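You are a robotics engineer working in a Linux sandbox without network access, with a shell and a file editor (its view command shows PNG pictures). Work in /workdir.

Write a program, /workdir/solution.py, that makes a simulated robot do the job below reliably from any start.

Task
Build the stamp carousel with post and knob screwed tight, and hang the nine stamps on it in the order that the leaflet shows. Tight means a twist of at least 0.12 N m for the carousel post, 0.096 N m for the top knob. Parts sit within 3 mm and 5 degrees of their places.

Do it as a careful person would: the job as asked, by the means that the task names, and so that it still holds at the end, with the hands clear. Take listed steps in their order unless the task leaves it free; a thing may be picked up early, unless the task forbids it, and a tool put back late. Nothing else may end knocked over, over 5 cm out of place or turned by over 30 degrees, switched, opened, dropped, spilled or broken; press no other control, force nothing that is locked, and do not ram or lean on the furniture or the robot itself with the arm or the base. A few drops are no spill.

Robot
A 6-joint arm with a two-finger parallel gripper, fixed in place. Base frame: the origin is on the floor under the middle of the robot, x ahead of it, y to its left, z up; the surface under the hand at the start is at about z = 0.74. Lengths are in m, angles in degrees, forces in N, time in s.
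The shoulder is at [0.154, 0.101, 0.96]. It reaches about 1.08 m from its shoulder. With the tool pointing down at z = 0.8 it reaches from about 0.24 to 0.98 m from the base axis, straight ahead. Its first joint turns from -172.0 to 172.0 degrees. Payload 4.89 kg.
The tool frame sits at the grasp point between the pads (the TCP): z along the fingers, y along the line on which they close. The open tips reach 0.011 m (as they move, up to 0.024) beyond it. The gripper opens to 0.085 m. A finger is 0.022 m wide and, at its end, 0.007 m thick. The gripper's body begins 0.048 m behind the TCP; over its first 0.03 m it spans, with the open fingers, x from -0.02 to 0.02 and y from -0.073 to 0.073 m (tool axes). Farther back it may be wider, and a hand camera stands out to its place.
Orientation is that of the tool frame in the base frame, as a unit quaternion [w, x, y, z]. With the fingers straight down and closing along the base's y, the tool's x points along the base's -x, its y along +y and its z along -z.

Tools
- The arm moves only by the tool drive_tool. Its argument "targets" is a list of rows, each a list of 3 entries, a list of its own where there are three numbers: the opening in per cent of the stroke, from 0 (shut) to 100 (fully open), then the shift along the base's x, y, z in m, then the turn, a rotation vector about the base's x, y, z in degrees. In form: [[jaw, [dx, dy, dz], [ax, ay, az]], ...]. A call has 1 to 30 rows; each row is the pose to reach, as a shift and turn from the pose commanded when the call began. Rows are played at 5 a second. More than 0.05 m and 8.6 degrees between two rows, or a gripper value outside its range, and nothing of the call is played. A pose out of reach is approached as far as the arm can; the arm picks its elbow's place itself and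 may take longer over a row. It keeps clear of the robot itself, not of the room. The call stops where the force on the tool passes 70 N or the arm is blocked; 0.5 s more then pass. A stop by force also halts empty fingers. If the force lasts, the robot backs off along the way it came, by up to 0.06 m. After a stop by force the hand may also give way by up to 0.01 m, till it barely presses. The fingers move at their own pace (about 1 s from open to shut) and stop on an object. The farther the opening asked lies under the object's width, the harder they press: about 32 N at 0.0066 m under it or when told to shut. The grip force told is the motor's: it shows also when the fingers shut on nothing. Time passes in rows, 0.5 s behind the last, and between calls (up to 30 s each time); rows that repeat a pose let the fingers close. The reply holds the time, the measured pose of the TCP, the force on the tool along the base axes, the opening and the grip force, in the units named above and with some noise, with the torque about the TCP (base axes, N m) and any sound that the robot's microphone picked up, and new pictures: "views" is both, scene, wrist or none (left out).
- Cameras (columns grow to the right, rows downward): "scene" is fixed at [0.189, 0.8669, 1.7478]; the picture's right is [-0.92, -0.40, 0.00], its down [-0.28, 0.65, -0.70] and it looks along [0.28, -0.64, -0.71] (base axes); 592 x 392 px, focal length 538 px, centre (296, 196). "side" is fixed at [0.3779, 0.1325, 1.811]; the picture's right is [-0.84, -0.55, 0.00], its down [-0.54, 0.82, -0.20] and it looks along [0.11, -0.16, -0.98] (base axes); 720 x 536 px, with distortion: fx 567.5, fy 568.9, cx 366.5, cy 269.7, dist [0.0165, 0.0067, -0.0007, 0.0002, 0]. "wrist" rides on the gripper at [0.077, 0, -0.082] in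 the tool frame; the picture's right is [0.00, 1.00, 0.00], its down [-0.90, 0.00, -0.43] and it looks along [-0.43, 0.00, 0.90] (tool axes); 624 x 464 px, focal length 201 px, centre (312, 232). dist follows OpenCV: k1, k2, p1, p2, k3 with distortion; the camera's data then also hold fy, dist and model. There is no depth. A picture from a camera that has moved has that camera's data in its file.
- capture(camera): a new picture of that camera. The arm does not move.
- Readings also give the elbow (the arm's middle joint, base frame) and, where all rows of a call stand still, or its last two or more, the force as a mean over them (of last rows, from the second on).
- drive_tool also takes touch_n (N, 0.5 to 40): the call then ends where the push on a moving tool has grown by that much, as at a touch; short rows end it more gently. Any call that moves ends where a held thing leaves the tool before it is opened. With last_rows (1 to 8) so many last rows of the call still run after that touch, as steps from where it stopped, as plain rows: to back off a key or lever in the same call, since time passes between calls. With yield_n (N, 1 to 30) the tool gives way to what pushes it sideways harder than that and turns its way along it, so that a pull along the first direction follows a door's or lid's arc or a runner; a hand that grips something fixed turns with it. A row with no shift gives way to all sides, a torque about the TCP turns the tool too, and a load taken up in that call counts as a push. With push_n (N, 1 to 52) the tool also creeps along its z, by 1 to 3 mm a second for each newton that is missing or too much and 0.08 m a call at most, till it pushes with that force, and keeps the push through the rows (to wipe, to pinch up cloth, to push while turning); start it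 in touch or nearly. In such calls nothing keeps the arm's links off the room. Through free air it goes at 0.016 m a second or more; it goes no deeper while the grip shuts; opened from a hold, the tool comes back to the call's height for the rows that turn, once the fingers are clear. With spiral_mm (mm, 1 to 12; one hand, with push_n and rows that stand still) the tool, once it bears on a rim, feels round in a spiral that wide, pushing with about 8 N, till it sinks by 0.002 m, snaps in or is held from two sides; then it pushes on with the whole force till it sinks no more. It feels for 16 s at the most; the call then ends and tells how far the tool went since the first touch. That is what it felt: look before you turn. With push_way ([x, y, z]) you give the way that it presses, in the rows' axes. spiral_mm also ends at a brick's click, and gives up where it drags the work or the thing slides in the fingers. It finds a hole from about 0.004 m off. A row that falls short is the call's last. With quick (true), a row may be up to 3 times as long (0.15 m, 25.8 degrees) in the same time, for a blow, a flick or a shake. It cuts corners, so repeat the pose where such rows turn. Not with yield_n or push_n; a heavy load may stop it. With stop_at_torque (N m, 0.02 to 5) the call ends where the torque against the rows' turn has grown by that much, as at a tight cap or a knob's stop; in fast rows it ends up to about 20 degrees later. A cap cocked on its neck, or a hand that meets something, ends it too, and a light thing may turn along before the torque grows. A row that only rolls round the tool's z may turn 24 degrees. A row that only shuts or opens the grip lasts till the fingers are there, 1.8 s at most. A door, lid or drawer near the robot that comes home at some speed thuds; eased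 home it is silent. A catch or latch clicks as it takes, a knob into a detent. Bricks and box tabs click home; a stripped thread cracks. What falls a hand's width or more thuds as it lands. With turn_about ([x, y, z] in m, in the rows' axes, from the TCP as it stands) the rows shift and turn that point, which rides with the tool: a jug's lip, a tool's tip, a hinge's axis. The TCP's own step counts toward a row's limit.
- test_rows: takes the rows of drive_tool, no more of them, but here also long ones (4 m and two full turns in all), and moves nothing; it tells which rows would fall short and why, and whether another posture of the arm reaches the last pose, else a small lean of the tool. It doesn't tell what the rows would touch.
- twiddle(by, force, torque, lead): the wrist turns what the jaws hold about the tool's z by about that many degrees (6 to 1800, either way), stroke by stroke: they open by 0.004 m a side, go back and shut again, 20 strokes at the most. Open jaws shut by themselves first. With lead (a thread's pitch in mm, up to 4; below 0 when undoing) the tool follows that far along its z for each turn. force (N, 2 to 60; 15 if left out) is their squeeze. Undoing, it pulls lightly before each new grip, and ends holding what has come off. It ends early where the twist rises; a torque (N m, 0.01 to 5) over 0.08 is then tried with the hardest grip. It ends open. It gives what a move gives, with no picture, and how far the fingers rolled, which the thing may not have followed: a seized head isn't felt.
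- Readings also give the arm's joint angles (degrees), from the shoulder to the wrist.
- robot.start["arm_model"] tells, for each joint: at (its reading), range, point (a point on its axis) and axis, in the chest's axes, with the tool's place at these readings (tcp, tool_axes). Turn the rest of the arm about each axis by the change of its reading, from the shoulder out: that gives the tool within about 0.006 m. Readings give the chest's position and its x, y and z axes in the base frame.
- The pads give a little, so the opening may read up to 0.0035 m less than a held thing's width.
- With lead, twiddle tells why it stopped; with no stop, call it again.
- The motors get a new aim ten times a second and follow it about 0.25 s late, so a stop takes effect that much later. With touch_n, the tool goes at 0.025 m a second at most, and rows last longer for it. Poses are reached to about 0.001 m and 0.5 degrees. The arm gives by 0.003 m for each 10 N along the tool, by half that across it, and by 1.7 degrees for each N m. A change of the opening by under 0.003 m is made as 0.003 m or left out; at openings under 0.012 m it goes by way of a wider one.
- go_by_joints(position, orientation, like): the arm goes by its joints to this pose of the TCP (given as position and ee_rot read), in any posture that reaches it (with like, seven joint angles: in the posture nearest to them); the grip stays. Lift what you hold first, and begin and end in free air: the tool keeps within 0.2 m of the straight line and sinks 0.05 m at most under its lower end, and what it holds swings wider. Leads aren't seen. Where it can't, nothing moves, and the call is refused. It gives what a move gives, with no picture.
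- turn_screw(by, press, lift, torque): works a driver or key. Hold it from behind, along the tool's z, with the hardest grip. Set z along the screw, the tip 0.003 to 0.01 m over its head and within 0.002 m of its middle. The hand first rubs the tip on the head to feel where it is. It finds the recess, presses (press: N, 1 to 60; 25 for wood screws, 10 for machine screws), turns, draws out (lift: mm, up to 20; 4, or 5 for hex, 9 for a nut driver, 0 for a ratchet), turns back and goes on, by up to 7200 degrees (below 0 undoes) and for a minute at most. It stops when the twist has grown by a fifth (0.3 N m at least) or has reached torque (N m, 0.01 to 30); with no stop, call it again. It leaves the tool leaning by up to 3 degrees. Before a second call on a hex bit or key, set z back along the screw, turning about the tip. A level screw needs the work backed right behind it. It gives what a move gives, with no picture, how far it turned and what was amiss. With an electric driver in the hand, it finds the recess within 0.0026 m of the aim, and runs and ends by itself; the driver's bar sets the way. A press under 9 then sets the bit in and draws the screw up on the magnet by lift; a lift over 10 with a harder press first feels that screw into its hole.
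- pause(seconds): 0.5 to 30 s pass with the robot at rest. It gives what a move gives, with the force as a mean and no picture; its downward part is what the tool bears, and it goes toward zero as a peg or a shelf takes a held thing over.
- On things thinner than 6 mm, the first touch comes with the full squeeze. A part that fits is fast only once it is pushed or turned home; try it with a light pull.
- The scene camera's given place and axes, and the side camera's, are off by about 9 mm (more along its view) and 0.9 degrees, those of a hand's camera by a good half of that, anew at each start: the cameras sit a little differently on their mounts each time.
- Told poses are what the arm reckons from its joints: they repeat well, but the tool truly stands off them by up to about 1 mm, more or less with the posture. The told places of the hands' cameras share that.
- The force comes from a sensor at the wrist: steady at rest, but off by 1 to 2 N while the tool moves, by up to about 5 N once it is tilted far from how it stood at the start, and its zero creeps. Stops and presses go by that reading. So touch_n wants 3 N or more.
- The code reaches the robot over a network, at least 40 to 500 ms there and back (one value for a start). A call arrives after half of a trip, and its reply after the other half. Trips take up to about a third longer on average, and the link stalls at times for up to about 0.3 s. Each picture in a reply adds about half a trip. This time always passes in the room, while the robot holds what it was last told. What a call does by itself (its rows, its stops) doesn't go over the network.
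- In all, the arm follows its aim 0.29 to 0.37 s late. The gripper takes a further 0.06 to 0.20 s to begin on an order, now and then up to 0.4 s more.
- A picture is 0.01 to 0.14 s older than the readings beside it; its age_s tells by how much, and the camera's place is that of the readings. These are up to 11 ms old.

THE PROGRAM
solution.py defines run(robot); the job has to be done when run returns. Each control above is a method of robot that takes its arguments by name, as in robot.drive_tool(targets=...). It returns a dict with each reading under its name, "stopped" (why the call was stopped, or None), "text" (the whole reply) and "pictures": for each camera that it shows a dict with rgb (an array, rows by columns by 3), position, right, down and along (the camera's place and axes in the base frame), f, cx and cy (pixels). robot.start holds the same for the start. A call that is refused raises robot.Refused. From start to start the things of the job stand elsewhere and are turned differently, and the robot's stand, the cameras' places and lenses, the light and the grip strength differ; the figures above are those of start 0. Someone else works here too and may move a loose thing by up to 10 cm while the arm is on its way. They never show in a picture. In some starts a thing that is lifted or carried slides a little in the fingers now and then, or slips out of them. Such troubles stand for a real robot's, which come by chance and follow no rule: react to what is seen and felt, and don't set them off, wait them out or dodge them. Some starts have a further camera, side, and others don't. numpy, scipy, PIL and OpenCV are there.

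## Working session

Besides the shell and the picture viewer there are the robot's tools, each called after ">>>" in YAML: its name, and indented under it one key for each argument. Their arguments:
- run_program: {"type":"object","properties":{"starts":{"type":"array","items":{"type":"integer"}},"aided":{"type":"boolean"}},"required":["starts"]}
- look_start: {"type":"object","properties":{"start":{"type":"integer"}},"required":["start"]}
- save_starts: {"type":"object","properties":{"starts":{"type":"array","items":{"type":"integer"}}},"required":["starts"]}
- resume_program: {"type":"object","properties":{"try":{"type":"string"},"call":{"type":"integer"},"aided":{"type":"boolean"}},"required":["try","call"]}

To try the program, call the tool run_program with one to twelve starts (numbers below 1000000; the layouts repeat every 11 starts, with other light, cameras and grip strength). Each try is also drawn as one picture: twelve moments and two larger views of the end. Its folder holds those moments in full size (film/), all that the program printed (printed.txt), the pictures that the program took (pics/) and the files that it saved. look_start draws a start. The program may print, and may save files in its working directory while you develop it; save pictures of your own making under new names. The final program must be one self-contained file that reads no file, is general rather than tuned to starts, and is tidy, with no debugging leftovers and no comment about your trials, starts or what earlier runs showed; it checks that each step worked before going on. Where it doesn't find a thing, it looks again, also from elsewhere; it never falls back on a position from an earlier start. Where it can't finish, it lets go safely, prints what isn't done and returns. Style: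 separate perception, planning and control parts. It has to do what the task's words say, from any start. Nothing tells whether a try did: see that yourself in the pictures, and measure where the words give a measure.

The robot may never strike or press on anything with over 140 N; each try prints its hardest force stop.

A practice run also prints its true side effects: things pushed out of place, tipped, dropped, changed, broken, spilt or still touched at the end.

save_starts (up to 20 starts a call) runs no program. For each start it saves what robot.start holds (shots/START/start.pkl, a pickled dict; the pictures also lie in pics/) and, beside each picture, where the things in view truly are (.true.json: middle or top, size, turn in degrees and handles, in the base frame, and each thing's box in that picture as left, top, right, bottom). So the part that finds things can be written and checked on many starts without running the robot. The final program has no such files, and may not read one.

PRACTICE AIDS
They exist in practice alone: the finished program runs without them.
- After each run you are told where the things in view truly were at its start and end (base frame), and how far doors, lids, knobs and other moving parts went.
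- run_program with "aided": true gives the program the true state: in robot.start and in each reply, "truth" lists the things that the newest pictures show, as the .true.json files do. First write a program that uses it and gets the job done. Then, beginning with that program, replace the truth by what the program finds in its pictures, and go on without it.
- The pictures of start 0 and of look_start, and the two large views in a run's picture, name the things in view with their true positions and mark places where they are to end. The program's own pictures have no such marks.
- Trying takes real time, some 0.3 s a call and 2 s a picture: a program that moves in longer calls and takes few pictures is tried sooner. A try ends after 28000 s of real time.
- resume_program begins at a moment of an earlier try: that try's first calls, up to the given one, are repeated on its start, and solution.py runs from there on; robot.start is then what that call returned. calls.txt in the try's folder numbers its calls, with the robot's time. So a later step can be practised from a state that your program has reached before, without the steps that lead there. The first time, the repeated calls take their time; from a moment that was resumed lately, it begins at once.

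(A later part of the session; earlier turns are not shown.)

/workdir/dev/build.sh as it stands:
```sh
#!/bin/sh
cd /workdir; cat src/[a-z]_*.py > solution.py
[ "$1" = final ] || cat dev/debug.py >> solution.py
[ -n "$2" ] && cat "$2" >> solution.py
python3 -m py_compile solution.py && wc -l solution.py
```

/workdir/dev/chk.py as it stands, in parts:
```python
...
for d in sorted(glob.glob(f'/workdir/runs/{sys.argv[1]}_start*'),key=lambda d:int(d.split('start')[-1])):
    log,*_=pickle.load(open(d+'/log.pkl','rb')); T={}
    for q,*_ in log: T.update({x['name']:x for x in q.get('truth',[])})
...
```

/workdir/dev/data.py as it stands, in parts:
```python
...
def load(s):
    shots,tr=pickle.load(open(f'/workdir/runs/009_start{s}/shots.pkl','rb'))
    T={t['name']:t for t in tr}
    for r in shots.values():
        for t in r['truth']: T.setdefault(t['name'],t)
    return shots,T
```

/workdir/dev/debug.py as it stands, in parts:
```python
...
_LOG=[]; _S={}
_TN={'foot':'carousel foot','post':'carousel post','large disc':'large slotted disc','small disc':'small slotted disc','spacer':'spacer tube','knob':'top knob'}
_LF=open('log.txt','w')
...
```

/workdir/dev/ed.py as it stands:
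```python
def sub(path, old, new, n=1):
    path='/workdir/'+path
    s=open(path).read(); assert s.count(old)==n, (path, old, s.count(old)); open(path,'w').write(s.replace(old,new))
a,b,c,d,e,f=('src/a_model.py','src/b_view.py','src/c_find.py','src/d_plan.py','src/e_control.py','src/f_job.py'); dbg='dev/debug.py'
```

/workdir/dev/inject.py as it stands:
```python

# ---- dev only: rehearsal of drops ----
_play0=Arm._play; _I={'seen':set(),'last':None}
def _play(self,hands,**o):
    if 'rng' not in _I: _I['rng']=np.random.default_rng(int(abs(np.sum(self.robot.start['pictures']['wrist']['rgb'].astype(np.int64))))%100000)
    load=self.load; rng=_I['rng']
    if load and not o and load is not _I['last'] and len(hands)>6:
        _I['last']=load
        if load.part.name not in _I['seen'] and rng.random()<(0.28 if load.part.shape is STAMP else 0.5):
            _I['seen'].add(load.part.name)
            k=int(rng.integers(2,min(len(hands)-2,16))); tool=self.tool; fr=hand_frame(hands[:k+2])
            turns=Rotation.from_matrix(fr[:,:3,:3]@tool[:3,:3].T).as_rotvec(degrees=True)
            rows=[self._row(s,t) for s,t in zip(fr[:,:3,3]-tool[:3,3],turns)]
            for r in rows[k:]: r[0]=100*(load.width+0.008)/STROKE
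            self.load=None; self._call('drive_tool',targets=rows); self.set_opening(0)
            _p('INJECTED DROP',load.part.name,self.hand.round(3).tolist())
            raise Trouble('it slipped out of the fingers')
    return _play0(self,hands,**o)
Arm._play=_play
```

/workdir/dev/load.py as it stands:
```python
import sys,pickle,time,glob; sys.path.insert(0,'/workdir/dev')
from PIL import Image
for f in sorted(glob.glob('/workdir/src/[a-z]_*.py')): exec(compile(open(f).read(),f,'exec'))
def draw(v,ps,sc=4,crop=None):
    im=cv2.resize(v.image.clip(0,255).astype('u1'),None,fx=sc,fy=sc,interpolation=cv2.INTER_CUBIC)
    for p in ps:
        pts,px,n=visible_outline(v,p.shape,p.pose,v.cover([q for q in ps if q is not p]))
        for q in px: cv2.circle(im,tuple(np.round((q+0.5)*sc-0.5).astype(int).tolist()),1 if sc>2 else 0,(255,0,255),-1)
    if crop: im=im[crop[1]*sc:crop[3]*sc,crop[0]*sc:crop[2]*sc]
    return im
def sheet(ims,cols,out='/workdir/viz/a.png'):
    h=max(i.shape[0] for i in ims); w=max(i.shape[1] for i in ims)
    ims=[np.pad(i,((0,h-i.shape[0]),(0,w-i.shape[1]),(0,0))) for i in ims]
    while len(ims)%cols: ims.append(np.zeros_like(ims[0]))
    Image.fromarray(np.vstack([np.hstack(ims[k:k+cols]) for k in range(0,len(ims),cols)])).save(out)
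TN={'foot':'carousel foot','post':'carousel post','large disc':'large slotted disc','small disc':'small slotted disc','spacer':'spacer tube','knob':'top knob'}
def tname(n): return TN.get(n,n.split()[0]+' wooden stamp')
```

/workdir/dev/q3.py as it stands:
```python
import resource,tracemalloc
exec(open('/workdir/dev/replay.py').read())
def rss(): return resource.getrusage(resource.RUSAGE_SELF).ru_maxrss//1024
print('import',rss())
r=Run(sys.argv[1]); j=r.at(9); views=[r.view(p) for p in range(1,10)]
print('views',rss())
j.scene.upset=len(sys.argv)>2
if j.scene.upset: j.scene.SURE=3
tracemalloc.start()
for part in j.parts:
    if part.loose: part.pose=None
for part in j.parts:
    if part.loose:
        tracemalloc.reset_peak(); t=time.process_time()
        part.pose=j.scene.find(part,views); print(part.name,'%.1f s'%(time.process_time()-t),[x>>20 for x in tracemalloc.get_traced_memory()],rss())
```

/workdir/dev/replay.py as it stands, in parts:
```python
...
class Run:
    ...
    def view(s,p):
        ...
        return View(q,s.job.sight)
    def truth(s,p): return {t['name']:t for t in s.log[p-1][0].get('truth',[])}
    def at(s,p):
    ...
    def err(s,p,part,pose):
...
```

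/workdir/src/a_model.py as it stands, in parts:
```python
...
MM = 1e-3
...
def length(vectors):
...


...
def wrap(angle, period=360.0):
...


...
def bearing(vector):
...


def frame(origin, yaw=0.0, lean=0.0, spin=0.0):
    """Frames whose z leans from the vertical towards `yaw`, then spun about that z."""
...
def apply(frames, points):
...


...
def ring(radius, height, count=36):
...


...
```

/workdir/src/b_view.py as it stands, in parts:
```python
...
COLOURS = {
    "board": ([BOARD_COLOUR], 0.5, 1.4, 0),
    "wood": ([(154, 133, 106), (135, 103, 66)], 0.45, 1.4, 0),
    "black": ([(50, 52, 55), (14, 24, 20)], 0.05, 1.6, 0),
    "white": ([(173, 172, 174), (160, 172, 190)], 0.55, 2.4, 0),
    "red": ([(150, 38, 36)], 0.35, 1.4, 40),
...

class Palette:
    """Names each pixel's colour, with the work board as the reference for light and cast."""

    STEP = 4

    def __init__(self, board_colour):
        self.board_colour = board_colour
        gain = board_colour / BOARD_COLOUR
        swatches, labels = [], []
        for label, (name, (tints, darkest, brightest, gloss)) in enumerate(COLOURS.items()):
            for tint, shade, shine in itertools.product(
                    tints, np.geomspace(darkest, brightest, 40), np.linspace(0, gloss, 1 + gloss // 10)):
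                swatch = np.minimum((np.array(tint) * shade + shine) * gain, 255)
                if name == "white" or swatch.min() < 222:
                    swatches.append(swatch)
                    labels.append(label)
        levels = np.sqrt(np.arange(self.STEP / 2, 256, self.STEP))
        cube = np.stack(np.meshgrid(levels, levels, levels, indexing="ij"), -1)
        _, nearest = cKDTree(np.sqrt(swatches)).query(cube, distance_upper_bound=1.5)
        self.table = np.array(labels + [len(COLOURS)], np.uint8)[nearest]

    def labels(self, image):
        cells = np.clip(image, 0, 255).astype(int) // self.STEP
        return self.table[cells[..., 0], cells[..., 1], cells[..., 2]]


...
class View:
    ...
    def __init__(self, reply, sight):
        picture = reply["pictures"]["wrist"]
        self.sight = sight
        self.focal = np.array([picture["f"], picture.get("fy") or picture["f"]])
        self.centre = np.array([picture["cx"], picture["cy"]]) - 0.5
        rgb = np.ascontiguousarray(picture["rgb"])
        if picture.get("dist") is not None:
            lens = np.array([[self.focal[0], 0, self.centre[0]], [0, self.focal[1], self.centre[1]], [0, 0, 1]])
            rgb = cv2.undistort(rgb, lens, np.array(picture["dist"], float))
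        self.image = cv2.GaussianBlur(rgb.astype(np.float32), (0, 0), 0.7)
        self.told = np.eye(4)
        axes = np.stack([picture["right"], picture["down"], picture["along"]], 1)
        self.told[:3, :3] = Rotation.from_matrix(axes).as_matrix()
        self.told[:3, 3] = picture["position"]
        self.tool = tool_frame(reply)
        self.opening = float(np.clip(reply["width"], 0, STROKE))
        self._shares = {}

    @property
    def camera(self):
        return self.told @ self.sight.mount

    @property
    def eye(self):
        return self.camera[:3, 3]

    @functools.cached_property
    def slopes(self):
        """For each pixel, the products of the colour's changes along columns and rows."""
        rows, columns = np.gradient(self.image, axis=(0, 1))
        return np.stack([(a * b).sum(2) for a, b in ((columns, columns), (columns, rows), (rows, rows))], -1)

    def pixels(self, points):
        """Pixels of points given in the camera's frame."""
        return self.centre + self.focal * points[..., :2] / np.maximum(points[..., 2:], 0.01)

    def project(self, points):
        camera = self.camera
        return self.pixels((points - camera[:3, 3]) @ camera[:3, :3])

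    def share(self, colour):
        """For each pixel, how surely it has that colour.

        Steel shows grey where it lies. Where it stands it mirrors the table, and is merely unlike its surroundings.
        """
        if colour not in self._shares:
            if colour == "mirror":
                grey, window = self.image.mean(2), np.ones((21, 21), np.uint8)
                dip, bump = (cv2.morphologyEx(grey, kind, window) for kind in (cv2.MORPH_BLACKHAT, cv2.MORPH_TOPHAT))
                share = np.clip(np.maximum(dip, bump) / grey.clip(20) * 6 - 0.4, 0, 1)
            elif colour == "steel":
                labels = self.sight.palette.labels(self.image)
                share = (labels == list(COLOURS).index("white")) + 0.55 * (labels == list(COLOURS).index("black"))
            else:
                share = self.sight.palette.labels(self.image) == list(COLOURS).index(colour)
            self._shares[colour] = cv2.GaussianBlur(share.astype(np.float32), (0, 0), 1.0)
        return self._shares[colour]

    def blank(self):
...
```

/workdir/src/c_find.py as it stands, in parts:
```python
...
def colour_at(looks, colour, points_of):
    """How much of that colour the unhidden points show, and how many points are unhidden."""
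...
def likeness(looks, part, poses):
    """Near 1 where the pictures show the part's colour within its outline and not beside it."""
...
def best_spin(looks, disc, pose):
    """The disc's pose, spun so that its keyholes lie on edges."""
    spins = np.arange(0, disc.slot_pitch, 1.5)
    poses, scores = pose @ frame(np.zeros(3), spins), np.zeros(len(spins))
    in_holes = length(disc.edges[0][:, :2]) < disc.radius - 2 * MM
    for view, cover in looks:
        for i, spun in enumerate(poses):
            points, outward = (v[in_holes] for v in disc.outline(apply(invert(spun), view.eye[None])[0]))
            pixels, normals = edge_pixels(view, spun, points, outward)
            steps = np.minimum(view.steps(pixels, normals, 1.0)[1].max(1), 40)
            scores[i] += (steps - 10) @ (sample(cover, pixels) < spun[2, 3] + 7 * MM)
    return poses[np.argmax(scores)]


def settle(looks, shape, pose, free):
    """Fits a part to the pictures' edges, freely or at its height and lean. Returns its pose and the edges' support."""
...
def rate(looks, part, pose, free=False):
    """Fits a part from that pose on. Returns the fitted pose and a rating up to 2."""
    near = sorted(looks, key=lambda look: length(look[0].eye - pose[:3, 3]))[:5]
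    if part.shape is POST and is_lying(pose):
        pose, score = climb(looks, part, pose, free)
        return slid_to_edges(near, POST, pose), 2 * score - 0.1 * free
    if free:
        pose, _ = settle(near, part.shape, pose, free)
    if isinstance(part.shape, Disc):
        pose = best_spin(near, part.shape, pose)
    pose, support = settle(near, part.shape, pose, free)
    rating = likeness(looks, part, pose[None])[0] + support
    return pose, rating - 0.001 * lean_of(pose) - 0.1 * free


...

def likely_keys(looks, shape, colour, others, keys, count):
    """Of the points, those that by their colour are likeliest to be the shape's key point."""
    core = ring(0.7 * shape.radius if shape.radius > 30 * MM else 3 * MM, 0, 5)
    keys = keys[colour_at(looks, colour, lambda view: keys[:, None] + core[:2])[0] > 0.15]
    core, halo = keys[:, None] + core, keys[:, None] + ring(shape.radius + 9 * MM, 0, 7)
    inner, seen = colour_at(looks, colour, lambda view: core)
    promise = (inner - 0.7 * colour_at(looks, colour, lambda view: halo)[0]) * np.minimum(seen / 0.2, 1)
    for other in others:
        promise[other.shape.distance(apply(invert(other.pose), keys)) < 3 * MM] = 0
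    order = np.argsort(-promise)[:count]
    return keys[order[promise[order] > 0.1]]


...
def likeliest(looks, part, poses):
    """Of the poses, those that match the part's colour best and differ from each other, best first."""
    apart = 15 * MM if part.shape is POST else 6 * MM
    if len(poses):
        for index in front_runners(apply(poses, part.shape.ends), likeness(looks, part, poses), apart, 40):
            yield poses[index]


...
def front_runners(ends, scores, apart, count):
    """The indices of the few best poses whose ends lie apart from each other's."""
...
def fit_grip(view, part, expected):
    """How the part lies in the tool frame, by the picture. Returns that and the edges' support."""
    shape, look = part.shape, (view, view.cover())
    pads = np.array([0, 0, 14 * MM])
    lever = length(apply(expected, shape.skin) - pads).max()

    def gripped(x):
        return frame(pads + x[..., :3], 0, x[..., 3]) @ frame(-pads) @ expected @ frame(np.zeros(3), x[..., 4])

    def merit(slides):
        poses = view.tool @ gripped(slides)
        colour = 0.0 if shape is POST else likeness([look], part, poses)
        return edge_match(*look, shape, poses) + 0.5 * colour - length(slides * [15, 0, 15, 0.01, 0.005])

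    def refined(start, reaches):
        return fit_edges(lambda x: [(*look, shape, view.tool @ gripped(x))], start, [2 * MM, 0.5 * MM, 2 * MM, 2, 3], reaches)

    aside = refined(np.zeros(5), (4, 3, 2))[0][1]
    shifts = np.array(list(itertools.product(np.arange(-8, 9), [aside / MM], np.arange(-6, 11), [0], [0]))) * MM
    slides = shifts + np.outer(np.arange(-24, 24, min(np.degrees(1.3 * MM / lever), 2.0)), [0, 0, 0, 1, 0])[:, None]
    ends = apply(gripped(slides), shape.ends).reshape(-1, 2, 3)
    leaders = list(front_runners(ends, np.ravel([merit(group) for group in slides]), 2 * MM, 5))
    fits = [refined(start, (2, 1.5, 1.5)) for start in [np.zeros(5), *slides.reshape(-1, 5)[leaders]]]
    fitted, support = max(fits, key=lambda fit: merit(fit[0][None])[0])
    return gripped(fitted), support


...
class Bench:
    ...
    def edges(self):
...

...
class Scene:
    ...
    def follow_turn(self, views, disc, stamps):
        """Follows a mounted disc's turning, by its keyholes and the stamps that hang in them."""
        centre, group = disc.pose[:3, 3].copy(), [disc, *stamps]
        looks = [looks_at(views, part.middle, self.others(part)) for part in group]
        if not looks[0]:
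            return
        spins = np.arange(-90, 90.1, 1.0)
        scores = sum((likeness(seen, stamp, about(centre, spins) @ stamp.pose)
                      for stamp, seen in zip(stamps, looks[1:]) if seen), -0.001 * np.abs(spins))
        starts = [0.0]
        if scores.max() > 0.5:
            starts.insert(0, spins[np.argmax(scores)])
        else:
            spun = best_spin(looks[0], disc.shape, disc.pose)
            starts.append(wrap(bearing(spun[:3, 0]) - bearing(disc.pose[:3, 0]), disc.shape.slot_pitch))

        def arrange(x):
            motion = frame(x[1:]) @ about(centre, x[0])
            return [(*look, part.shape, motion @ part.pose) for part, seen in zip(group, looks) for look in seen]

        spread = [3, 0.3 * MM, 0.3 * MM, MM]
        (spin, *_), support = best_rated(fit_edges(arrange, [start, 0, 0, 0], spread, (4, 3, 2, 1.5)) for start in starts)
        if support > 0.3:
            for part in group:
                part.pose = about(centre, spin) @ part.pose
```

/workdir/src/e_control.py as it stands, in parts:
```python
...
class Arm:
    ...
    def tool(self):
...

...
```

```bash
cd /workdir && cat > /tmp/e.py <<'EOF'
exec(open('/workdir/dev/ed.py').read())
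sub(b,'''        self._shares = {}
''','''        self._share = None, None
''')
sub(b,'''    def pixels(self, points):
        """Pixels of points given''','''    @functools.cached_property
    def labels(self):
        return self.sight.palette.labels(self.image)

    def pixels(self, points):
        """Pixels of points given''')
sub(b,'''        if colour not in self._shares:
''','''        if colour != self._share[0]:
''')
sub(b,'''                labels = self.sight.palette.labels(self.image)
                share = (labels == list(COLOURS).index("white")) + 0.55 * (labels == list(COLOURS).index("black"))
            else:
                share = self.sight.palette.labels(self.image) == list(COLOURS).index(colour)
            self._shares[colour] = cv2.GaussianBlur(share.astype(np.float32), (0, 0), 1.0)
        return self._shares[colour]
''','''                share = (self.labels == LABELS["white"]) + 0.55 * (self.labels == LABELS["black"])
            else:
                share = self.labels == LABELS[colour]
            self._share = colour, cv2.GaussianBlur(share.astype(np.float32), (0, 0), 1.0)
        return self._share[1]
''')
sub(b,'''}


class Palette:''','''}
LABELS = {name: label for label, name in enumerate(COLOURS)}


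class Palette:''')
sub(b,'''        for label, (name, (tints, darkest, brightest, gloss)) in enumerate(COLOURS.items()):''','''        for name, (tints, darkest, brightest, gloss) in COLOURS.items():''')
sub(b,'''labels.append(label)''','''labels.append(LABELS[name])''')
sub(c,'''def likely_keys(''','''def in_batches(score, items, size):
    """Scores many items a batch at a time, to spare memory."""
    return np.concatenate([score(batch) for batch in np.array_split(items, 1 + len(items) // size)])


def likely_keys(''')
sub(c,'''    keys = keys[colour_at(looks, colour, lambda view: keys[:, None] + core[:2])[0] > 0.15]
    core, halo = keys[:, None] + core, keys[:, None] + ring(shape.radius + 9 * MM, 0, 7)
    inner, seen = colour_at(looks, colour, lambda view: core)
    promise = (inner - 0.7 * colour_at(looks, colour, lambda view: halo)[0]) * np.minimum(seen / 0.2, 1)
''','''    halo = ring(shape.radius + 9 * MM, 0, 7)

    def colour_round(batch, offsets):
        points = batch[:, None] + offsets
        return colour_at(looks, colour, lambda view: points)

    def promise_of(batch):
        inner, seen = colour_round(batch, core)
        return (inner - 0.7 * colour_round(batch, halo)[0]) * np.minimum(seen / 0.2, 1)

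    keys = keys[in_batches(lambda batch: colour_round(batch, core[:2])[0], keys, 10000) > 0.15]
    promise = in_batches(promise_of, keys, 4000)
''')
sub(c,'''        for index in front_runners(apply(poses, part.shape.ends), likeness(looks, part, poses), apart, 40):
            yield poses[index]
''','''        scores = in_batches(functools.partial(likeness, looks, part), poses, 500)
        for index in front_runners(apply(poses, part.shape.ends), scores, apart, 40):
            yield poses[index]
''')
EOF
python3 /tmp/e.py; sed -i "s#    log,\*_=pickle.load#    if not glob.glob(d+'/log.pkl'): print(d,'no log'); continue\n    log,*_=pickle.load#" dev/chk.py; python3 dev/q3.py 026_start55 & python3 dev/q3.py 026_start55 up > /tmp/up.txt; wait; cat /tmp/up.txt; python3 dev/chk.py 026
```

```text
import 85
views 129
large disc 1.3 s [12, 33] 160
small disc 0.9 s [12, 30] 160
blue stamp 2.4 s [12, 30] 160
green stamp 2.7 s [12, 30] 160
yellow stamp 2.4 s [12, 30] 160
orange stamp 2.7 s [12, 30] 160
red stamp 2.4 s [12, 30] 160
white stamp 3.8 s [12, 31] 160
teal stamp 1.9 s [12, 30] 160
purple stamp 2.3 s [12, 30] 160
pink stamp 2.6 s [12, 30] 160
spacer 2.1 s [12, 31] 160
knob 4.5 s [12, 31] 160
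post 4.7 s [29, 53] 183
import 85
views 129
large disc 6.9 s [12, 44] 173
small disc 7.3 s [12, 42] 173
blue stamp 18.2 s [12, 40] 173
green stamp 18.9 s [12, 41] 173
yellow stamp 20.5 s [12, 38] 173
orange stamp 17.9 s [12, 40] 173
red stamp 17.7 s [12, 40] 173
white stamp 19.5 s [12, 40] 173
teal stamp 16.2 s [12, 41] 173
purple stamp 17.1 s [12, 40] 173
pink stamp 16.9 s [12, 40] 173
spacer 10.8 s [12, 36] 173
knob 14.9 s [12, 36] 173
post 17.5 s [32, 63] 196
/workdir/runs/026_start53 no log
026_start54 t 1562 worst blue 1.4 foot -90.0 discs -89.0 0.0 trueup 2 ["it does not go down ['mount_large_disc', 'slip_on'", "it slipped out of the fingers ['mount_large_disc',", "it slipped out of the fingers ['hang', 'travel', '", "it slipped out of the fingers ['mount_spacer', 'sl"]
026_start55 t 1301 worst yellow 1.8 foot -90.0 discs -17.0 -91.0 trueup 0 []
/workdir/runs/026_start56 no log
/workdir/runs/026_start57 no log
026_start58 t 1256 worst purple 1.4 foot -91.0 discs -90.0 -1.0 trueup 0 ["the fingers did not close on it ['mount_knob', 'sc"]
026_start59 t 1143 worst yellow 1.2 foot -90.0 discs -18.0 -90.0 trueup 0 []
026_start60 t 1298 worst orange 2.8 foot -91.0 discs 125.0 89.0 trueup 1 []
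026_start61 t 1269 worst purple 2.2 foot -91.0 discs -90.0 -91.0 trueup 0 ["it slipped out of the fingers ['mount_post', 'scre", "it slipped out of the fingers ['hang', 'travel', '"]
026_start62 t 1388 worst pink 2.2 foot -90.0 discs -19.0 -2.0 trueup 0 []
026_start63 t 1341 worst red 1.4 foot -92.0 discs -90.0 -89.0 trueup 0 ["it slipped out of the fingers ['hang', 'fetch', 's"]
```

```bash
cd /workdir && grep -n "turn\|==\|carousel" runs/026_start60/log.txt | cut -c1-150 | tail -64; echo; grep -n -A32 "== large disc" runs/026_start54/log.txt | cut -c1-230 | head -60
```

```text
19:  92.9 c26 p12 == post
23: 117.2 c35 p14  carousel 1 False [0.6469, -0.0483, 0.7608] lean 0.0 ERR [-0.1, -0.3, -0.2] tilt 0 yaw -90.0
28: 258.3 c53 p14    twiddle None [0.6469, -0.0487, 0.9193] [-0.9, 0.2, -0.3] 0.0171 it turns too hard, or the strokes slip, at about 0.10 N m 310.0 [
43: 333.6 c86 p19  carousel 4 True [0.6466, -0.0477, 0.7608] lean 0.0 ERR [-0.4, 0.3, -0.2] tilt 0 yaw -90.0
45: 333.6 c86 p19 == large disc
60: 421.2 c119 p26  turn large disc 0 -1.1 true -1
62: 421.2 c119 p26 == blue stamp
66: 461.7 c136 p29  turn large disc 1 -1.4 true -1
68: 461.7 c136 p29 == green stamp
72: 499.8 c152 p32  turn large disc 2 -0.1 true 0
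74: 499.8 c152 p32 == yellow stamp
89: 623.1 c200 p40  turn large disc 3 0.0 true 0
91: 623.1 c200 p40 == orange stamp
95: 666.8 c218 p43  turn large disc 4 -0.8 true -1
97: 666.8 c218 p43 == red stamp
101: 705.3 c234 p46  turn large disc 5 -0.5 true 0
103: 705.3 c234 p46 == spacer
109: 746.5 c250 p49  turn large disc 5 -0.4 true 0
111: 746.5 c250 p49 == small disc
117: 787.6 c267 p52  turn large disc 5 -0.4 true 0
118: 787.6 c267 p52  turn small disc 0 -0.6 true -1
120: 787.6 c267 p52 == knob
131:1062.3 c315 p59  carousel 4 True [0.6465, -0.0476, 0.7608] lean 0.0 ERR [-0.5, -0.6, -0.2] tilt 0 yaw -91.0
132:1062.3 c315 p59  turn large disc 5 -2.3 true -2
133:1062.3 c315 p59  turn small disc 0 -1.9 true -2
140:1062.3 c315 p59 == large disc
142:1091.0 c326 p60  turn large disc 5 -0.8 true -1
143:1091.0 c326 p60  turn small disc 0 0.4 true 0
145:1091.0 c326 p60 == white stamp
149:1129.8 c342 p63  turn large disc 5 -0.3 true -1
150:1129.8 c342 p63  turn small disc 1 0.9 true 1
152:1151.6 c350 p67  carousel 4 True [0.6465, -0.0478, 0.7608] lean 0.0 ERR [-0.5, -0.8, -0.2] tilt 0 yaw -91.0
153:1151.6 c350 p67  turn large disc 5 -0.5 true -1
154:1151.6 c350 p67  turn small disc 1 0.5 true 1
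162:1151.6 c350 p67 == teal stamp
166:1193.2 c367 p70  turn large disc 5 -0.9 true -1
167:1193.2 c367 p70  turn small disc 2 1.2 true 1
169:1193.2 c367 p70 == purple stamp
173:1235.0 c385 p73  turn large disc 5 -0.7 true -1
174:1235.0 c385 p73  turn small disc 3 1.3 true 1
176:1235.0 c385 p73 == pink stamp
180:1272.7 c401 p76  turn large disc 5 -0.9 true -1
181:1272.7 c401 p76  turn small disc 4 -0.6 true -1
183:1298.3 c410 p80  carousel 4 True [0.6467, -0.0475, 0.7608] lean 0.0 ERR [-0.3, -0.5, -0.2] tilt 0 yaw -91.0
184:1298.3 c410 p80  turn large disc 5 -0.7 true -1
185:1298.3 c410 p80  turn small disc 4 -0.9 true -1

39: 296.2 c74 p17 == large disc
40- 301.1 c76 p18  follow large disc 1 True 1.89 [0.8313, 0.1012, 0.7556] lean 0.0 spin -0.0 ERR [-1.7, -0.8, -0.4] tilt 0 yaw -90.0
41- 313.6 c82 p18  took large disc [0.828, 0.095, 0.776, -120.0, -32.0]  off [-0.2, 0.3, 0.1] 0.028 [-0.8, 0.9, -0.5]
42- 322.0 c85 p19  grip large disc 0.67 d [6.4, 0.7, 4.6] th -7.0 w 0.0276 [0.7997, -0.0937, 0.9734] lean 6.7 spin 0.8 ERR [2.7, 5.3, -0.6] tilt 1 yaw -85.0
43- 328.3 c89 p19    drive_tool large disc [0.7878, -0.1124, 0.9745] [-0.1, 1.5, -3.4] 0.0276 stopped in row 5: the force on the tool changed by as much a  [] 
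44- 329.2 c90 p20  grip large disc 0.69 d [0.1, 0.2, -0.3] th -0.0 w 0.0276 [0.7966, -0.0991, 0.9561] lean 0.3 spin 0.2 ERR [2.6, 4.9, 0.1] tilt 7 yaw -85.0
45- 337.7 c91 p20    drive_tool large disc [0.7914, -0.1079, 0.9556] [0.4, 1.7, -1.0] 0.0272 stopped in row 3: it sank and bears again, or is held from t  [] stopped in row 3: it sank and bears again, or is held from two sides; th
46- 338.9 c92 p20    drive_tool large disc [0.7916, -0.1079, 0.9556] [-0.1, 1.6, -3.0] 0.0272 stopped in row 3: the force on the tool changed by as much a  [] 
47- 339.9 c93 p21  grip large disc 0.70 d [0.1, 0.0, 0.1] th -0.5 w 0.0272 [0.8006, -0.0943, 0.9374] lean 0.9 spin 0.3 ERR [2.6, 4.7, 0.4] tilt 8 yaw -85.0
48- 357.9 c94 p21    drive_tool large disc [0.7923, -0.108, 0.952] [-3.1, 3.6, 2.6] 0.0272   [] chest axes: [[1.0, 0.0, 0.0002], [0.0, 1.0, -0.0001], [-0.0002, 0.0001, 1.0]]
49- 359.0 c95 p21    drive_tool large disc [0.7924, -0.1079, 0.9512] [-2.1, 3.9, -2.7] 0.0272 stopped in row 2: the force on the tool changed by as much a  [] 
50- 359.9 c96 p22  grip large disc 0.69 d [-0.1, -0.8, 0.3] th -1.8 w 0.0272 [0.8007, -0.0941, 0.9327] lean 0.8 spin -0.4 ERR [2.7, 4.9, 0.7] tilt 5 yaw -86.0
51- 375.9 c97 p22    drive_tool large disc [0.7914, -0.1075, 0.9355] [1.2, 1.1, -2.9] 0.0272 stopped in row 3: it sank and bears again, or is held from t  [] stopped in row 3: it sank and bears again, or is held from two sides; th
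52- 377.1 c98 p22    drive_tool large disc [0.7915, -0.1071, 0.9344] [0.1, 1.0, -5.0] 0.0272 stopped in row 2: the force on the tool changed by as much a  [] 
53- 378.0 c99 p23  grip large disc 0.66 d [-0.0, 0.1, 0.5] th -1.4 w 0.0272 [0.8012, -0.0939, 0.9162] lean 1.8 spin -3.4 ERR [2.2, 4.1, 0.2] tilt 4 yaw -89.0
54- 378.0 c99 p23 RECOVER <run_path>.Trouble: it does not go down ['mount_large_disc', 'slip_on']
55- 378.0 c99 p23  set_down large disc 0
56- 386.7 c102 p24  grip large disc 0.64 d [0.4, 0.3, 0.1] th -0.4 w 0.0272 [0.8156, 0.1209, 0.8409] lean 0.4 spin 1.1 ERR [2.6, 4.9, -0.1] tilt 6 yaw -84.0
57- 394.3 c105 p24    drive_tool large disc [0.8069, 0.1068, 0.7822] [0.0, 1.4, -3.1] 0.0272 stopped in row 6: the force on the tool changed by as much a  [] 
58- 399.4 c108 p25  follow large disc 1 False 1.88 [0.8117, 0.1162, 0.7556] lean 0.0 spin 5.4 ERR [-1.3, -0.8, -0.4] tilt 0 yaw -85.0
59- 421.2 c116 p29  carousel 4 True [0.7967, -0.0999, 0.7606] lean 0.0 ERR [-1.3, -1.9, -0.4] tilt 0 yaw -90.0
60- 426.5 c118 p30  follow large disc 5 True 1.86 [0.8118, 0.1155, 0.7556] lean 0.0 spin 5.4 ERR [-1.2, -1.5, -0.4] tilt 0 yaw -85.0
61- 426.5 c118 p30 LOOK_ROUND []
62: 437.8 c122 p32 == large disc
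63- 444.3 c124 p33  follow large disc 8 True 1.86 [0.8118, 0.1156, 0.7556] lean 0.0 spin 5.4 ERR [-1.2, -1.4, -0.4] tilt 0 yaw -85.0
64- 457.7 c130 p33  took large disc [0.815, 0.11, 0.776, -60.0, -32.0]  off [0.3, 0.2, -0.3] 0.0284 [-1.0, 1.9, 2.3]
65- 459.5 c131 p33    drive_tool large disc [0.8152, 0.1099, 0.9062] [-0.2, 2.9, 0.1] 0.0 stopped in row 5: the held thing left the tool; the commande  [] 
66- 459.5 c131 p33 RECOVER <run_path>.Trouble: it slipped out of the fingers ['mount_large_disc', 'slip_on', 'travel', 'move', '_play', '_call', '_call']
67- 483.5 c140 p37  carousel 4 True [0.7967, -0.0998, 0.7606] lean 0.0 ERR [-1.3, -1.8, -0.4] tilt 0 yaw -90.0
68- 483.5 c140 p37 LOOK_ROUND ['large disc']
69- 496.3 c145 p39  find large disc 6 1.82 [0.8106, 0.1153, 0.7556] lean 0.0 spin 3.9 ERR [-1.4, -1.7, -0.4] tilt 0 yaw -86.0
70: 496.3 c145 p39 == large disc
71- 502.6 c147 p40  follow large disc 7 True 1.85 [0.8106, 0.1154, 0.7556] lean 0.0 spin 3.9 ERR [-1.4, -1.6, -0.4] tilt 0 yaw -86.0
72- 514.9 c152 p40  took large disc [0.814, 0.109, 0.776, -60.0, -32.0]  off [0.3, -0.2, 0.3] 0.0284 [-0.4, 2.4, 0.7]
73- 522.6 c155 p41  grip large disc 0.98 d [0.2, -0.9, 0.0] th 0.1 w 0.0284 [0.7964, -0.0995, 0.9745] lean 0.2 spin 0.0 ERR [-1.6, -0.5, -0.5] tilt 0 yaw -90.0
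74- 535.1 c160 p41    drive_tool large disc [0.8012, -0.1063, 0.8787] [-0.6, 3.2, -2.6] 0.0284 stopped in row 10: the force on the tool changed by as much   [] 
75- 536.1 c161 p42  grip large disc 1.00 d [0.2, -0.3, -0.1] th 0.0 w 0.0284 [0.7968, -0.1001, 0.8587] lean 0.1 spin 0.5 ERR [-2.2, -1.1, -0.3] tilt 0 yaw -89.0
76- 558.0 c162 p42    drive_tool large disc [0.8014, -0.1079, 0.8581] [3.1, 6.3, 5.1] 0.0272   [] chest axes: [[1.0, 0.0001, 0.0], [-0.0001, 1.0, -0.0001], [0.0, 0.0001, 1.0]]
77- 559.2 c163 p42    drive_tool large disc [0.8015, -0.1078, 0.8581] [2.2, 5.0, 0.6] 0.0272 stopped in row 2: the force on the tool changed by as much a  [] 
78- 559.2 c163 p42  seated [0.3, -1.8, 0.3] [0.802, -0.108, 0.858, -62.295, -32.086]
79- 564.3 c166 p43  turn large disc 0 -7.3 true -7
80- 564.3 c166 p43  measure large disc 1 1.91 [-0.4, -0.1, 1.0] [0.7967, -0.0998, 0.8376] lean 0.0 spin -7.3 ERR [-1.3, -0.8, -0.4] tilt 0 yaw -97.0
81- 564.3 c166 p43 == blue stamp
82- 568.9 c168 p44  follow blue stamp 1 True 1.78 [0.9069, -0.4335, 0.7801] lean 0.0 ERR [-1.1, -0.5, 0.1] tilt 0 yaw -84.0
83- 580.0 c173 p44  took blue stamp [0.904, -0.429, 0.818, -60.0, 20.0]  off [-0.4, 0.2, 0.0] 0.0248 [-0.2, -0.4, 2.0]
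84- 580.0 c173 p44  set_down blue stamp 0
85- 585.3 c175 p45  grip blue stamp 0.87 d [-0.5, -0.2, 1.1] th 0.1 w 0.0248 [0.6813, -0.3901, 0.8636] lean 0.4 ERR [-0.7, -1.1, -1.4] tilt 1 yaw -85.0
86- 593.9 c178 p45    drive_tool blue stamp [0.6775, -0.3835, 0.8177] [0.1, -0.2, 1.7] 0.0248 stopped in row 8: the force on the tool changed by as much a  [] 
87- 598.6 c181 p46  follow blue stamp 1 True 1.83 [0.6802, -0.3882, 0.7801] lean 0.0 ERR [-0.8, -0.2, 0.1] tilt 0 yaw -85.0
88- 602.5 c183 p47  follow blue stamp 1 True 1.81 [0.6802, -0.3887, 0.7801] lean 0.0 ERR [-0.8, -0.7, 0.1] tilt 0 yaw -85.0
89- 613.7 c188 p47  took blue stamp [0.68, -0.389, 0.819, -60.0, 0.0]  off [0.4, -0.3, 0.0] 0.0248 [-0.4, 1.0, 1.9]
90- 615.5 c189 p47    drive_tool blue stamp [0.6799, -0.3883, 0.9384] [-0.5, 1.0, 0.9] 0.0 stopped in row 6: the held thing left the tool; the commande  [] 
91- 615.5 c189 p47 RECOVER <run_path>.Trouble: it slipped out of the fingers ['hang', 'travel', 'move', '_play', '_call', '_call']
92- 639.5 c198 p51  carousel 4 True [0.7962, -0.0999, 0.7606] lean 0.0 ERR [-1.8, -0.9, -0.4] tilt 0 yaw -90.0
93- 639.5 c198 p51  turn large disc 0 -7.4 true -7
94- 639.5 c198 p51 LOOK_ROUND ['blue stamp']
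95- 652.5 c203 p53  find blue stamp 6 1.50 [0.6977, -0.4419, 0.7562] lean 97.8 ERR [-1.3, -0.9, -0.8] tilt 99 yaw 178.0
96- 652.5 c203 p53 == blue stamp
97- 667.8 c206 p54  follow blue stamp 7 True 1.62 [0.6979, -0.4415, 0.7564] lean 98.7 ERR [-1.1, -0.5, -0.6] tilt 99 yaw 178.0
98- 676.9 c208 p54  took blue stamp [0.706, -0.468, 0.767, -73.771, -15.0]  off [0.0, -0.4, -0.2] 0.0248 [-0.5, 2.3, 0.3]
```

```bash
cd /workdir && cat > dev/q4.py <<'EOF'
exec(open('/workdir/dev/replay.py').read())
r=Run('026_start54'); j=r.at(19); v=r.view(19); load=j.arm.load
print(r.truth(18)['large slotted disc'],r.truth(19)['large slotted disc'],j.arm.hand)
g,s=fit_grip(v,load.part,load.grip); print(s)
ims=[draw(v,[replace(load.part,pose=v.tool@x)],2,(100,60,524,464)) for x in (load.grip,g)]
sheet(ims,2)
for x in (load.grip,g): print(r.err(19,load.part,v.tool@x), wrap(bearing((v.tool@x)[:3,0])-180,72))
EOF
python3 dev/q4.py
```

```text
{'name': 'large slotted disc', 'centre': [0.833, 0.102, 0.756], 'size': [0.17, 0.169, 0.02], 'yaw': -90.0, 'tilt': 0, 'foot_top_z': [0.746, 0.766]} {'name': 'large slotted disc', 'centre': [0.797, -0.099, 0.974], 'size': [0.17, 0.169, 0.02], 'yaw': -85.0, 'tilt': 1, 'foot_top_z': [0.963, 0.985]} [ 7.92500000e-01 -1.05200000e-01  9.93900000e-01 -1.19459492e+02
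 -3.22183405e+01]
0.6734686
[0.7958, -0.0992, 0.9738] lean 0 ERR [-1.2, -0.2, -0.2] tilt 1 0.3807766650770361
[0.7997, -0.0937, 0.9734] lean 7 ERR [2.7, 5.3, -0.6] tilt 1 0.8343767823626962
```

View /workdir/viz/a.png

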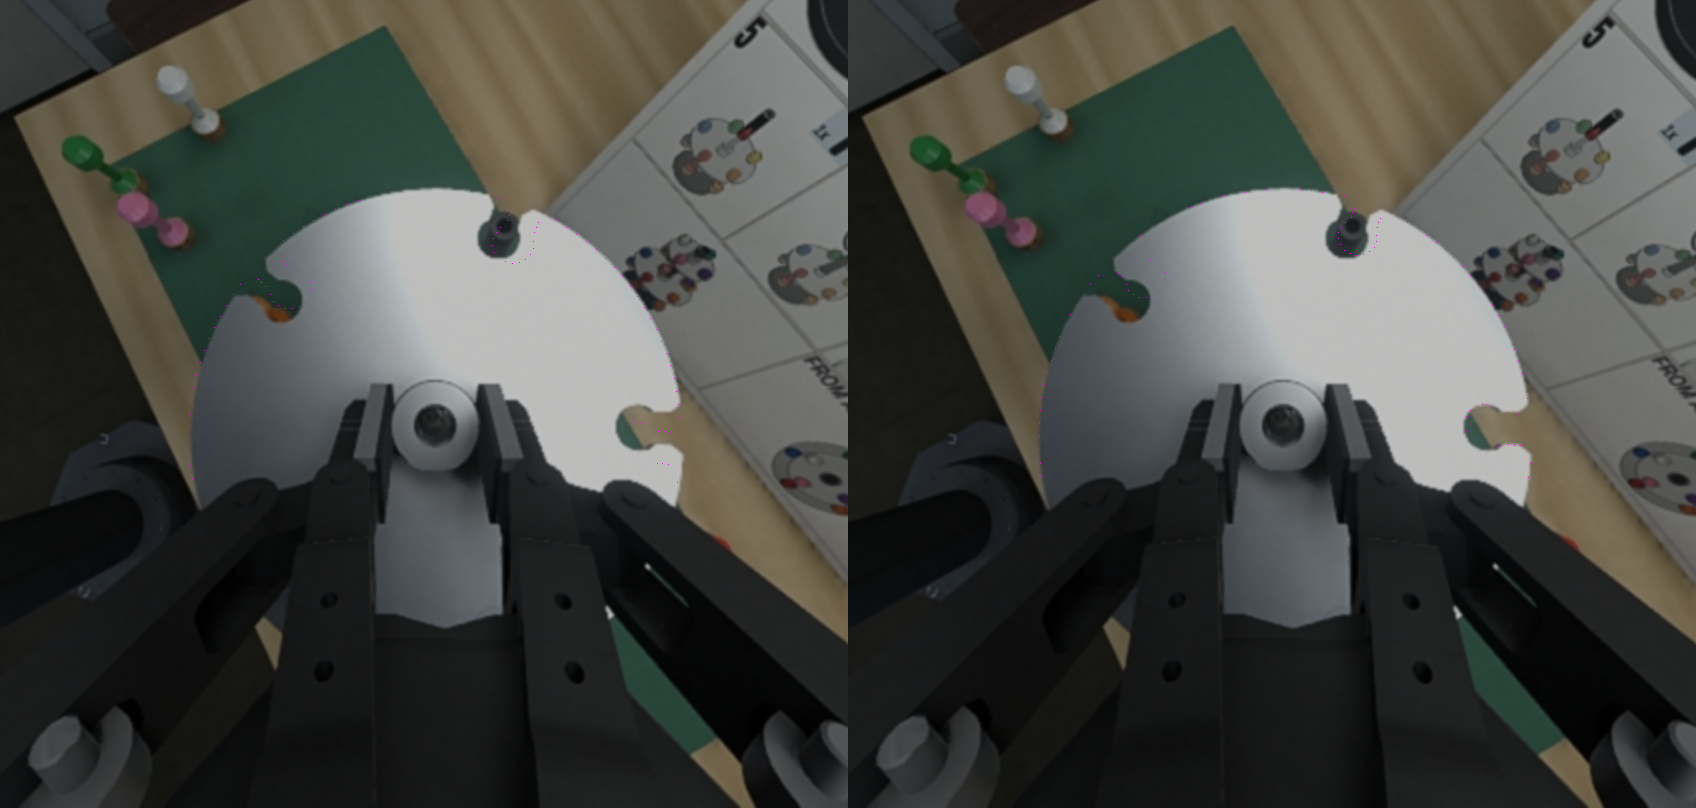

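```bash
cd /workdir && cat > /tmp/e.py <<'EOF'
exec(open('/workdir/dev/ed.py').read())
sub(c,'''    """The disc's pose, spun so that its keyholes lie on edges."""
    spins = np.arange(0, disc.slot_pitch, 1.5)
''','''    """The spin about its axis that brings a disc's keyholes on edges."""
    spins = wrap(np.arange(0, disc.slot_pitch, 1.5), disc.slot_pitch)
''')
sub(c,'''    return poses[np.argmax(scores)]


def settle''','''    return spins[np.argmax(scores)]


def settle''')
sub(c,'''        pose = best_spin(near, part.shape, pose)
''','''        pose = pose @ frame(np.zeros(3), best_spin(near, part.shape, pose))
''')
sub(c,'''            spun = best_spin(looks[0], disc.shape, disc.pose)
            starts.append(wrap(bearing(spun[:3, 0]) - bearing(disc.pose[:3, 0]), disc.shape.slot_pitch))
''','''            starts.append(best_spin(looks[0], disc.shape, disc.pose))
''')
sub(c,'''    fits = [refined(start, (2, 1.5, 1.5)) for start in [np.zeros(5), *slides.reshape(-1, 5)[leaders]]]
    fitted, support = max(fits,''','''    starts = [np.zeros(5), *slides.reshape(-1, 5)[leaders]]
    if isinstance(shape, Disc):
        starts += [np.append(start[:4], best_spin([look], shape, view.tool @ gripped(start))) for start in starts]
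    fits = [refined(start, (2, 1.5, 1.5)) for start in starts]
    fitted, support = max(fits,''')
EOF
python3 /tmp/e.py; cat > dev/q5.py <<'EOF'
# all disc grip fits in the recorded runs, with and without simulated errors of the expected grip
exec(open('/workdir/dev/replay.py').read())
rng=np.random.default_rng(0)
for name in sys.argv[1:]:
    r=Run(name)
    for p in range(1,len(r.log)+1):
        l=r.log[p-1][2]
        if l and 'disc' in l[0]:
            j=r.at(p); v=r.view(p); load=j.arm.load
            g,s=fit_grip(v,load.part,load.grip); out=[]
            pads=np.array([0,0,.014])
            for k in range(4):
                x=rng.uniform(-1,1,4)*[4e-3,4e-3,10,12]
                e=frame(pads+[x[0],0,x[1]],0,x[2])@frame(-pads)@g@frame(np.zeros(3),x[3])
                g2,s2=fit_grip(v,load.part,e); out.append('%.2f:%.1f'%(s2,length(apply(g2,load.part.shape.ends)-apply(g,load.part.shape.ends)).max()*1e3))
            print(name,p,l[0],'%.2f'%s,r.err(p,load.part,v.tool@g).split('lean')[1],out,flush=True)
EOF
time (python3 dev/q5.py 026_start54 > /tmp/a.txt & python3 dev/q5.py 026_start55 026_start58 026_start59 026_start60 026_start61 > /tmp/b.txt; wait); cat /tmp/a.txt /tmp/b.txt
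```

```text
026_start54 19 large disc 0.99  0 ERR [-0.6, -0.5, -0.3] tilt 1 ['0.98:0.1', '0.99:0.0', '0.99:0.1', '0.99:0.1']
026_start54 20 large disc 0.69  0 ERR [2.6, 4.9, 0.1] tilt 7 ['0.66:3.2', '0.99:7.9', '0.99:7.8', '0.67:1.7']
026_start54 21 large disc 0.70  1 ERR [2.6, 4.7, 0.4] tilt 8 ['0.70:0.1', '0.65:3.1', '0.70:0.1', '0.97:7.8']
026_start54 22 large disc 0.67  1 ERR [2.6, 4.6, 0.7] tilt 5 ['0.99:7.2', '0.67:0.7', '0.63:3.2', '0.99:7.4']
026_start54 23 large disc 0.66  2 ERR [2.2, 4.1, 0.2] tilt 4 ['0.66:3.8', '1.00:7.4', '0.66:0.5', '0.66:0.2']
026_start54 24 large disc 0.64  0 ERR [2.6, 4.9, -0.1] tilt 6 ['0.97:7.8', '0.47:0.4', '0.96:7.9', '0.96:7.8']
026_start54 41 large disc 0.98  0 ERR [-1.6, -0.5, -0.5] tilt 0 ['0.87:1.5', '0.96:0.7', '0.98:0.2', '0.98:0.3']
026_start54 42 large disc 1.00  0 ERR [-2.2, -1.1, -0.3] tilt 0 ['1.00:0.1', '1.00:0.1', '1.00:0.2', '1.00:0.2']
026_start54 90 small disc 0.95  1 ERR [-1.0, -1.2, 0.4] tilt 0 ['0.95:0.1', '0.97:0.1', '0.97:0.1', '0.97:0.1']
026_start55 25 large disc 0.98  0 ERR [0.4, -0.8, 0.9] tilt 0 ['0.98:0.1', '0.96:0.9', '0.98:0.2', '0.99:0.1']
026_start55 26 large disc 1.00  0 ERR [0.6, -1.0, 0.4] tilt 0 ['1.00:0.4', '0.84:1.3', '1.00:0.1', '1.00:0.1']
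026_start55 53 small disc 0.96  0 ERR [-0.1, -0.9, -0.2] tilt 0 ['0.97:0.0', '0.98:0.2', '0.95:0.0', '1.00:0.2']
026_start58 22 large disc 0.98  0 ERR [-2.3, 0.5, 0.5] tilt 0 ['0.97:0.0', '0.97:0.2', '0.97:0.1', '0.96:0.1']
026_start58 43 small disc 0.94  0 ERR [-0.8, 0.6, 0.5] tilt 0 ['0.93:0.0', '0.97:0.3', '0.96:0.1', '0.93:0.0']
026_start59 24 large disc 0.93  0 ERR [-0.3, 1.1, 1.0] tilt 0 ['0.95:0.1', '0.92:0.2', '0.93:0.2', '0.93:0.1']
026_start59 45 small disc 0.90  0 ERR [0.0, 0.8, 0.3] tilt 0 ['0.90:0.2', '0.92:0.1', '0.92:0.2', '0.91:0.1']
026_start60 24 large disc 0.99  1 ERR [0.5, -0.8, 0.7] tilt 1 ['0.99:0.2', '0.99:0.1', '0.99:0.2', '0.99:0.1']
026_start60 25 large disc 0.99  0 ERR [0.8, -0.5, 0.5] tilt 1 ['0.99:0.1', '0.99:0.2', '0.99:0.1', '0.99:0.2']
026_start60 51 small disc 0.90  0 ERR [0.4, -1.8, 0.3] tilt 0 ['0.88:0.0', '0.89:0.0', '0.91:0.1', '0.89:0.1']
026_start61 29 large disc 0.94  0 ERR [-1.0, 0.2, 1.3] tilt 0 ['0.94:0.0', '0.94:0.0', '0.94:0.1', '0.94:0.0']
026_start61 63 small disc 0.91  0 ERR [-0.9, 0.2, -0.0] tilt 0 ['0.81:0.7', '0.71:2.0', '0.77:1.2', '0.78:1.1']
026_start61 64 small disc 0.79  0 ERR [-1.1, 0.5, 0.5] tilt 1 ['0.79:0.5', '0.79:0.1', '0.81:0.6', '0.76:0.6']
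real	0m35.717s
user	1m1.675s
sys	0m0.155s
```

```bash
cd /workdir && cp -r src dev/src_v4 && sh dev/build.sh dbg dev/inject.py
```

```text
2269 solution.py
```

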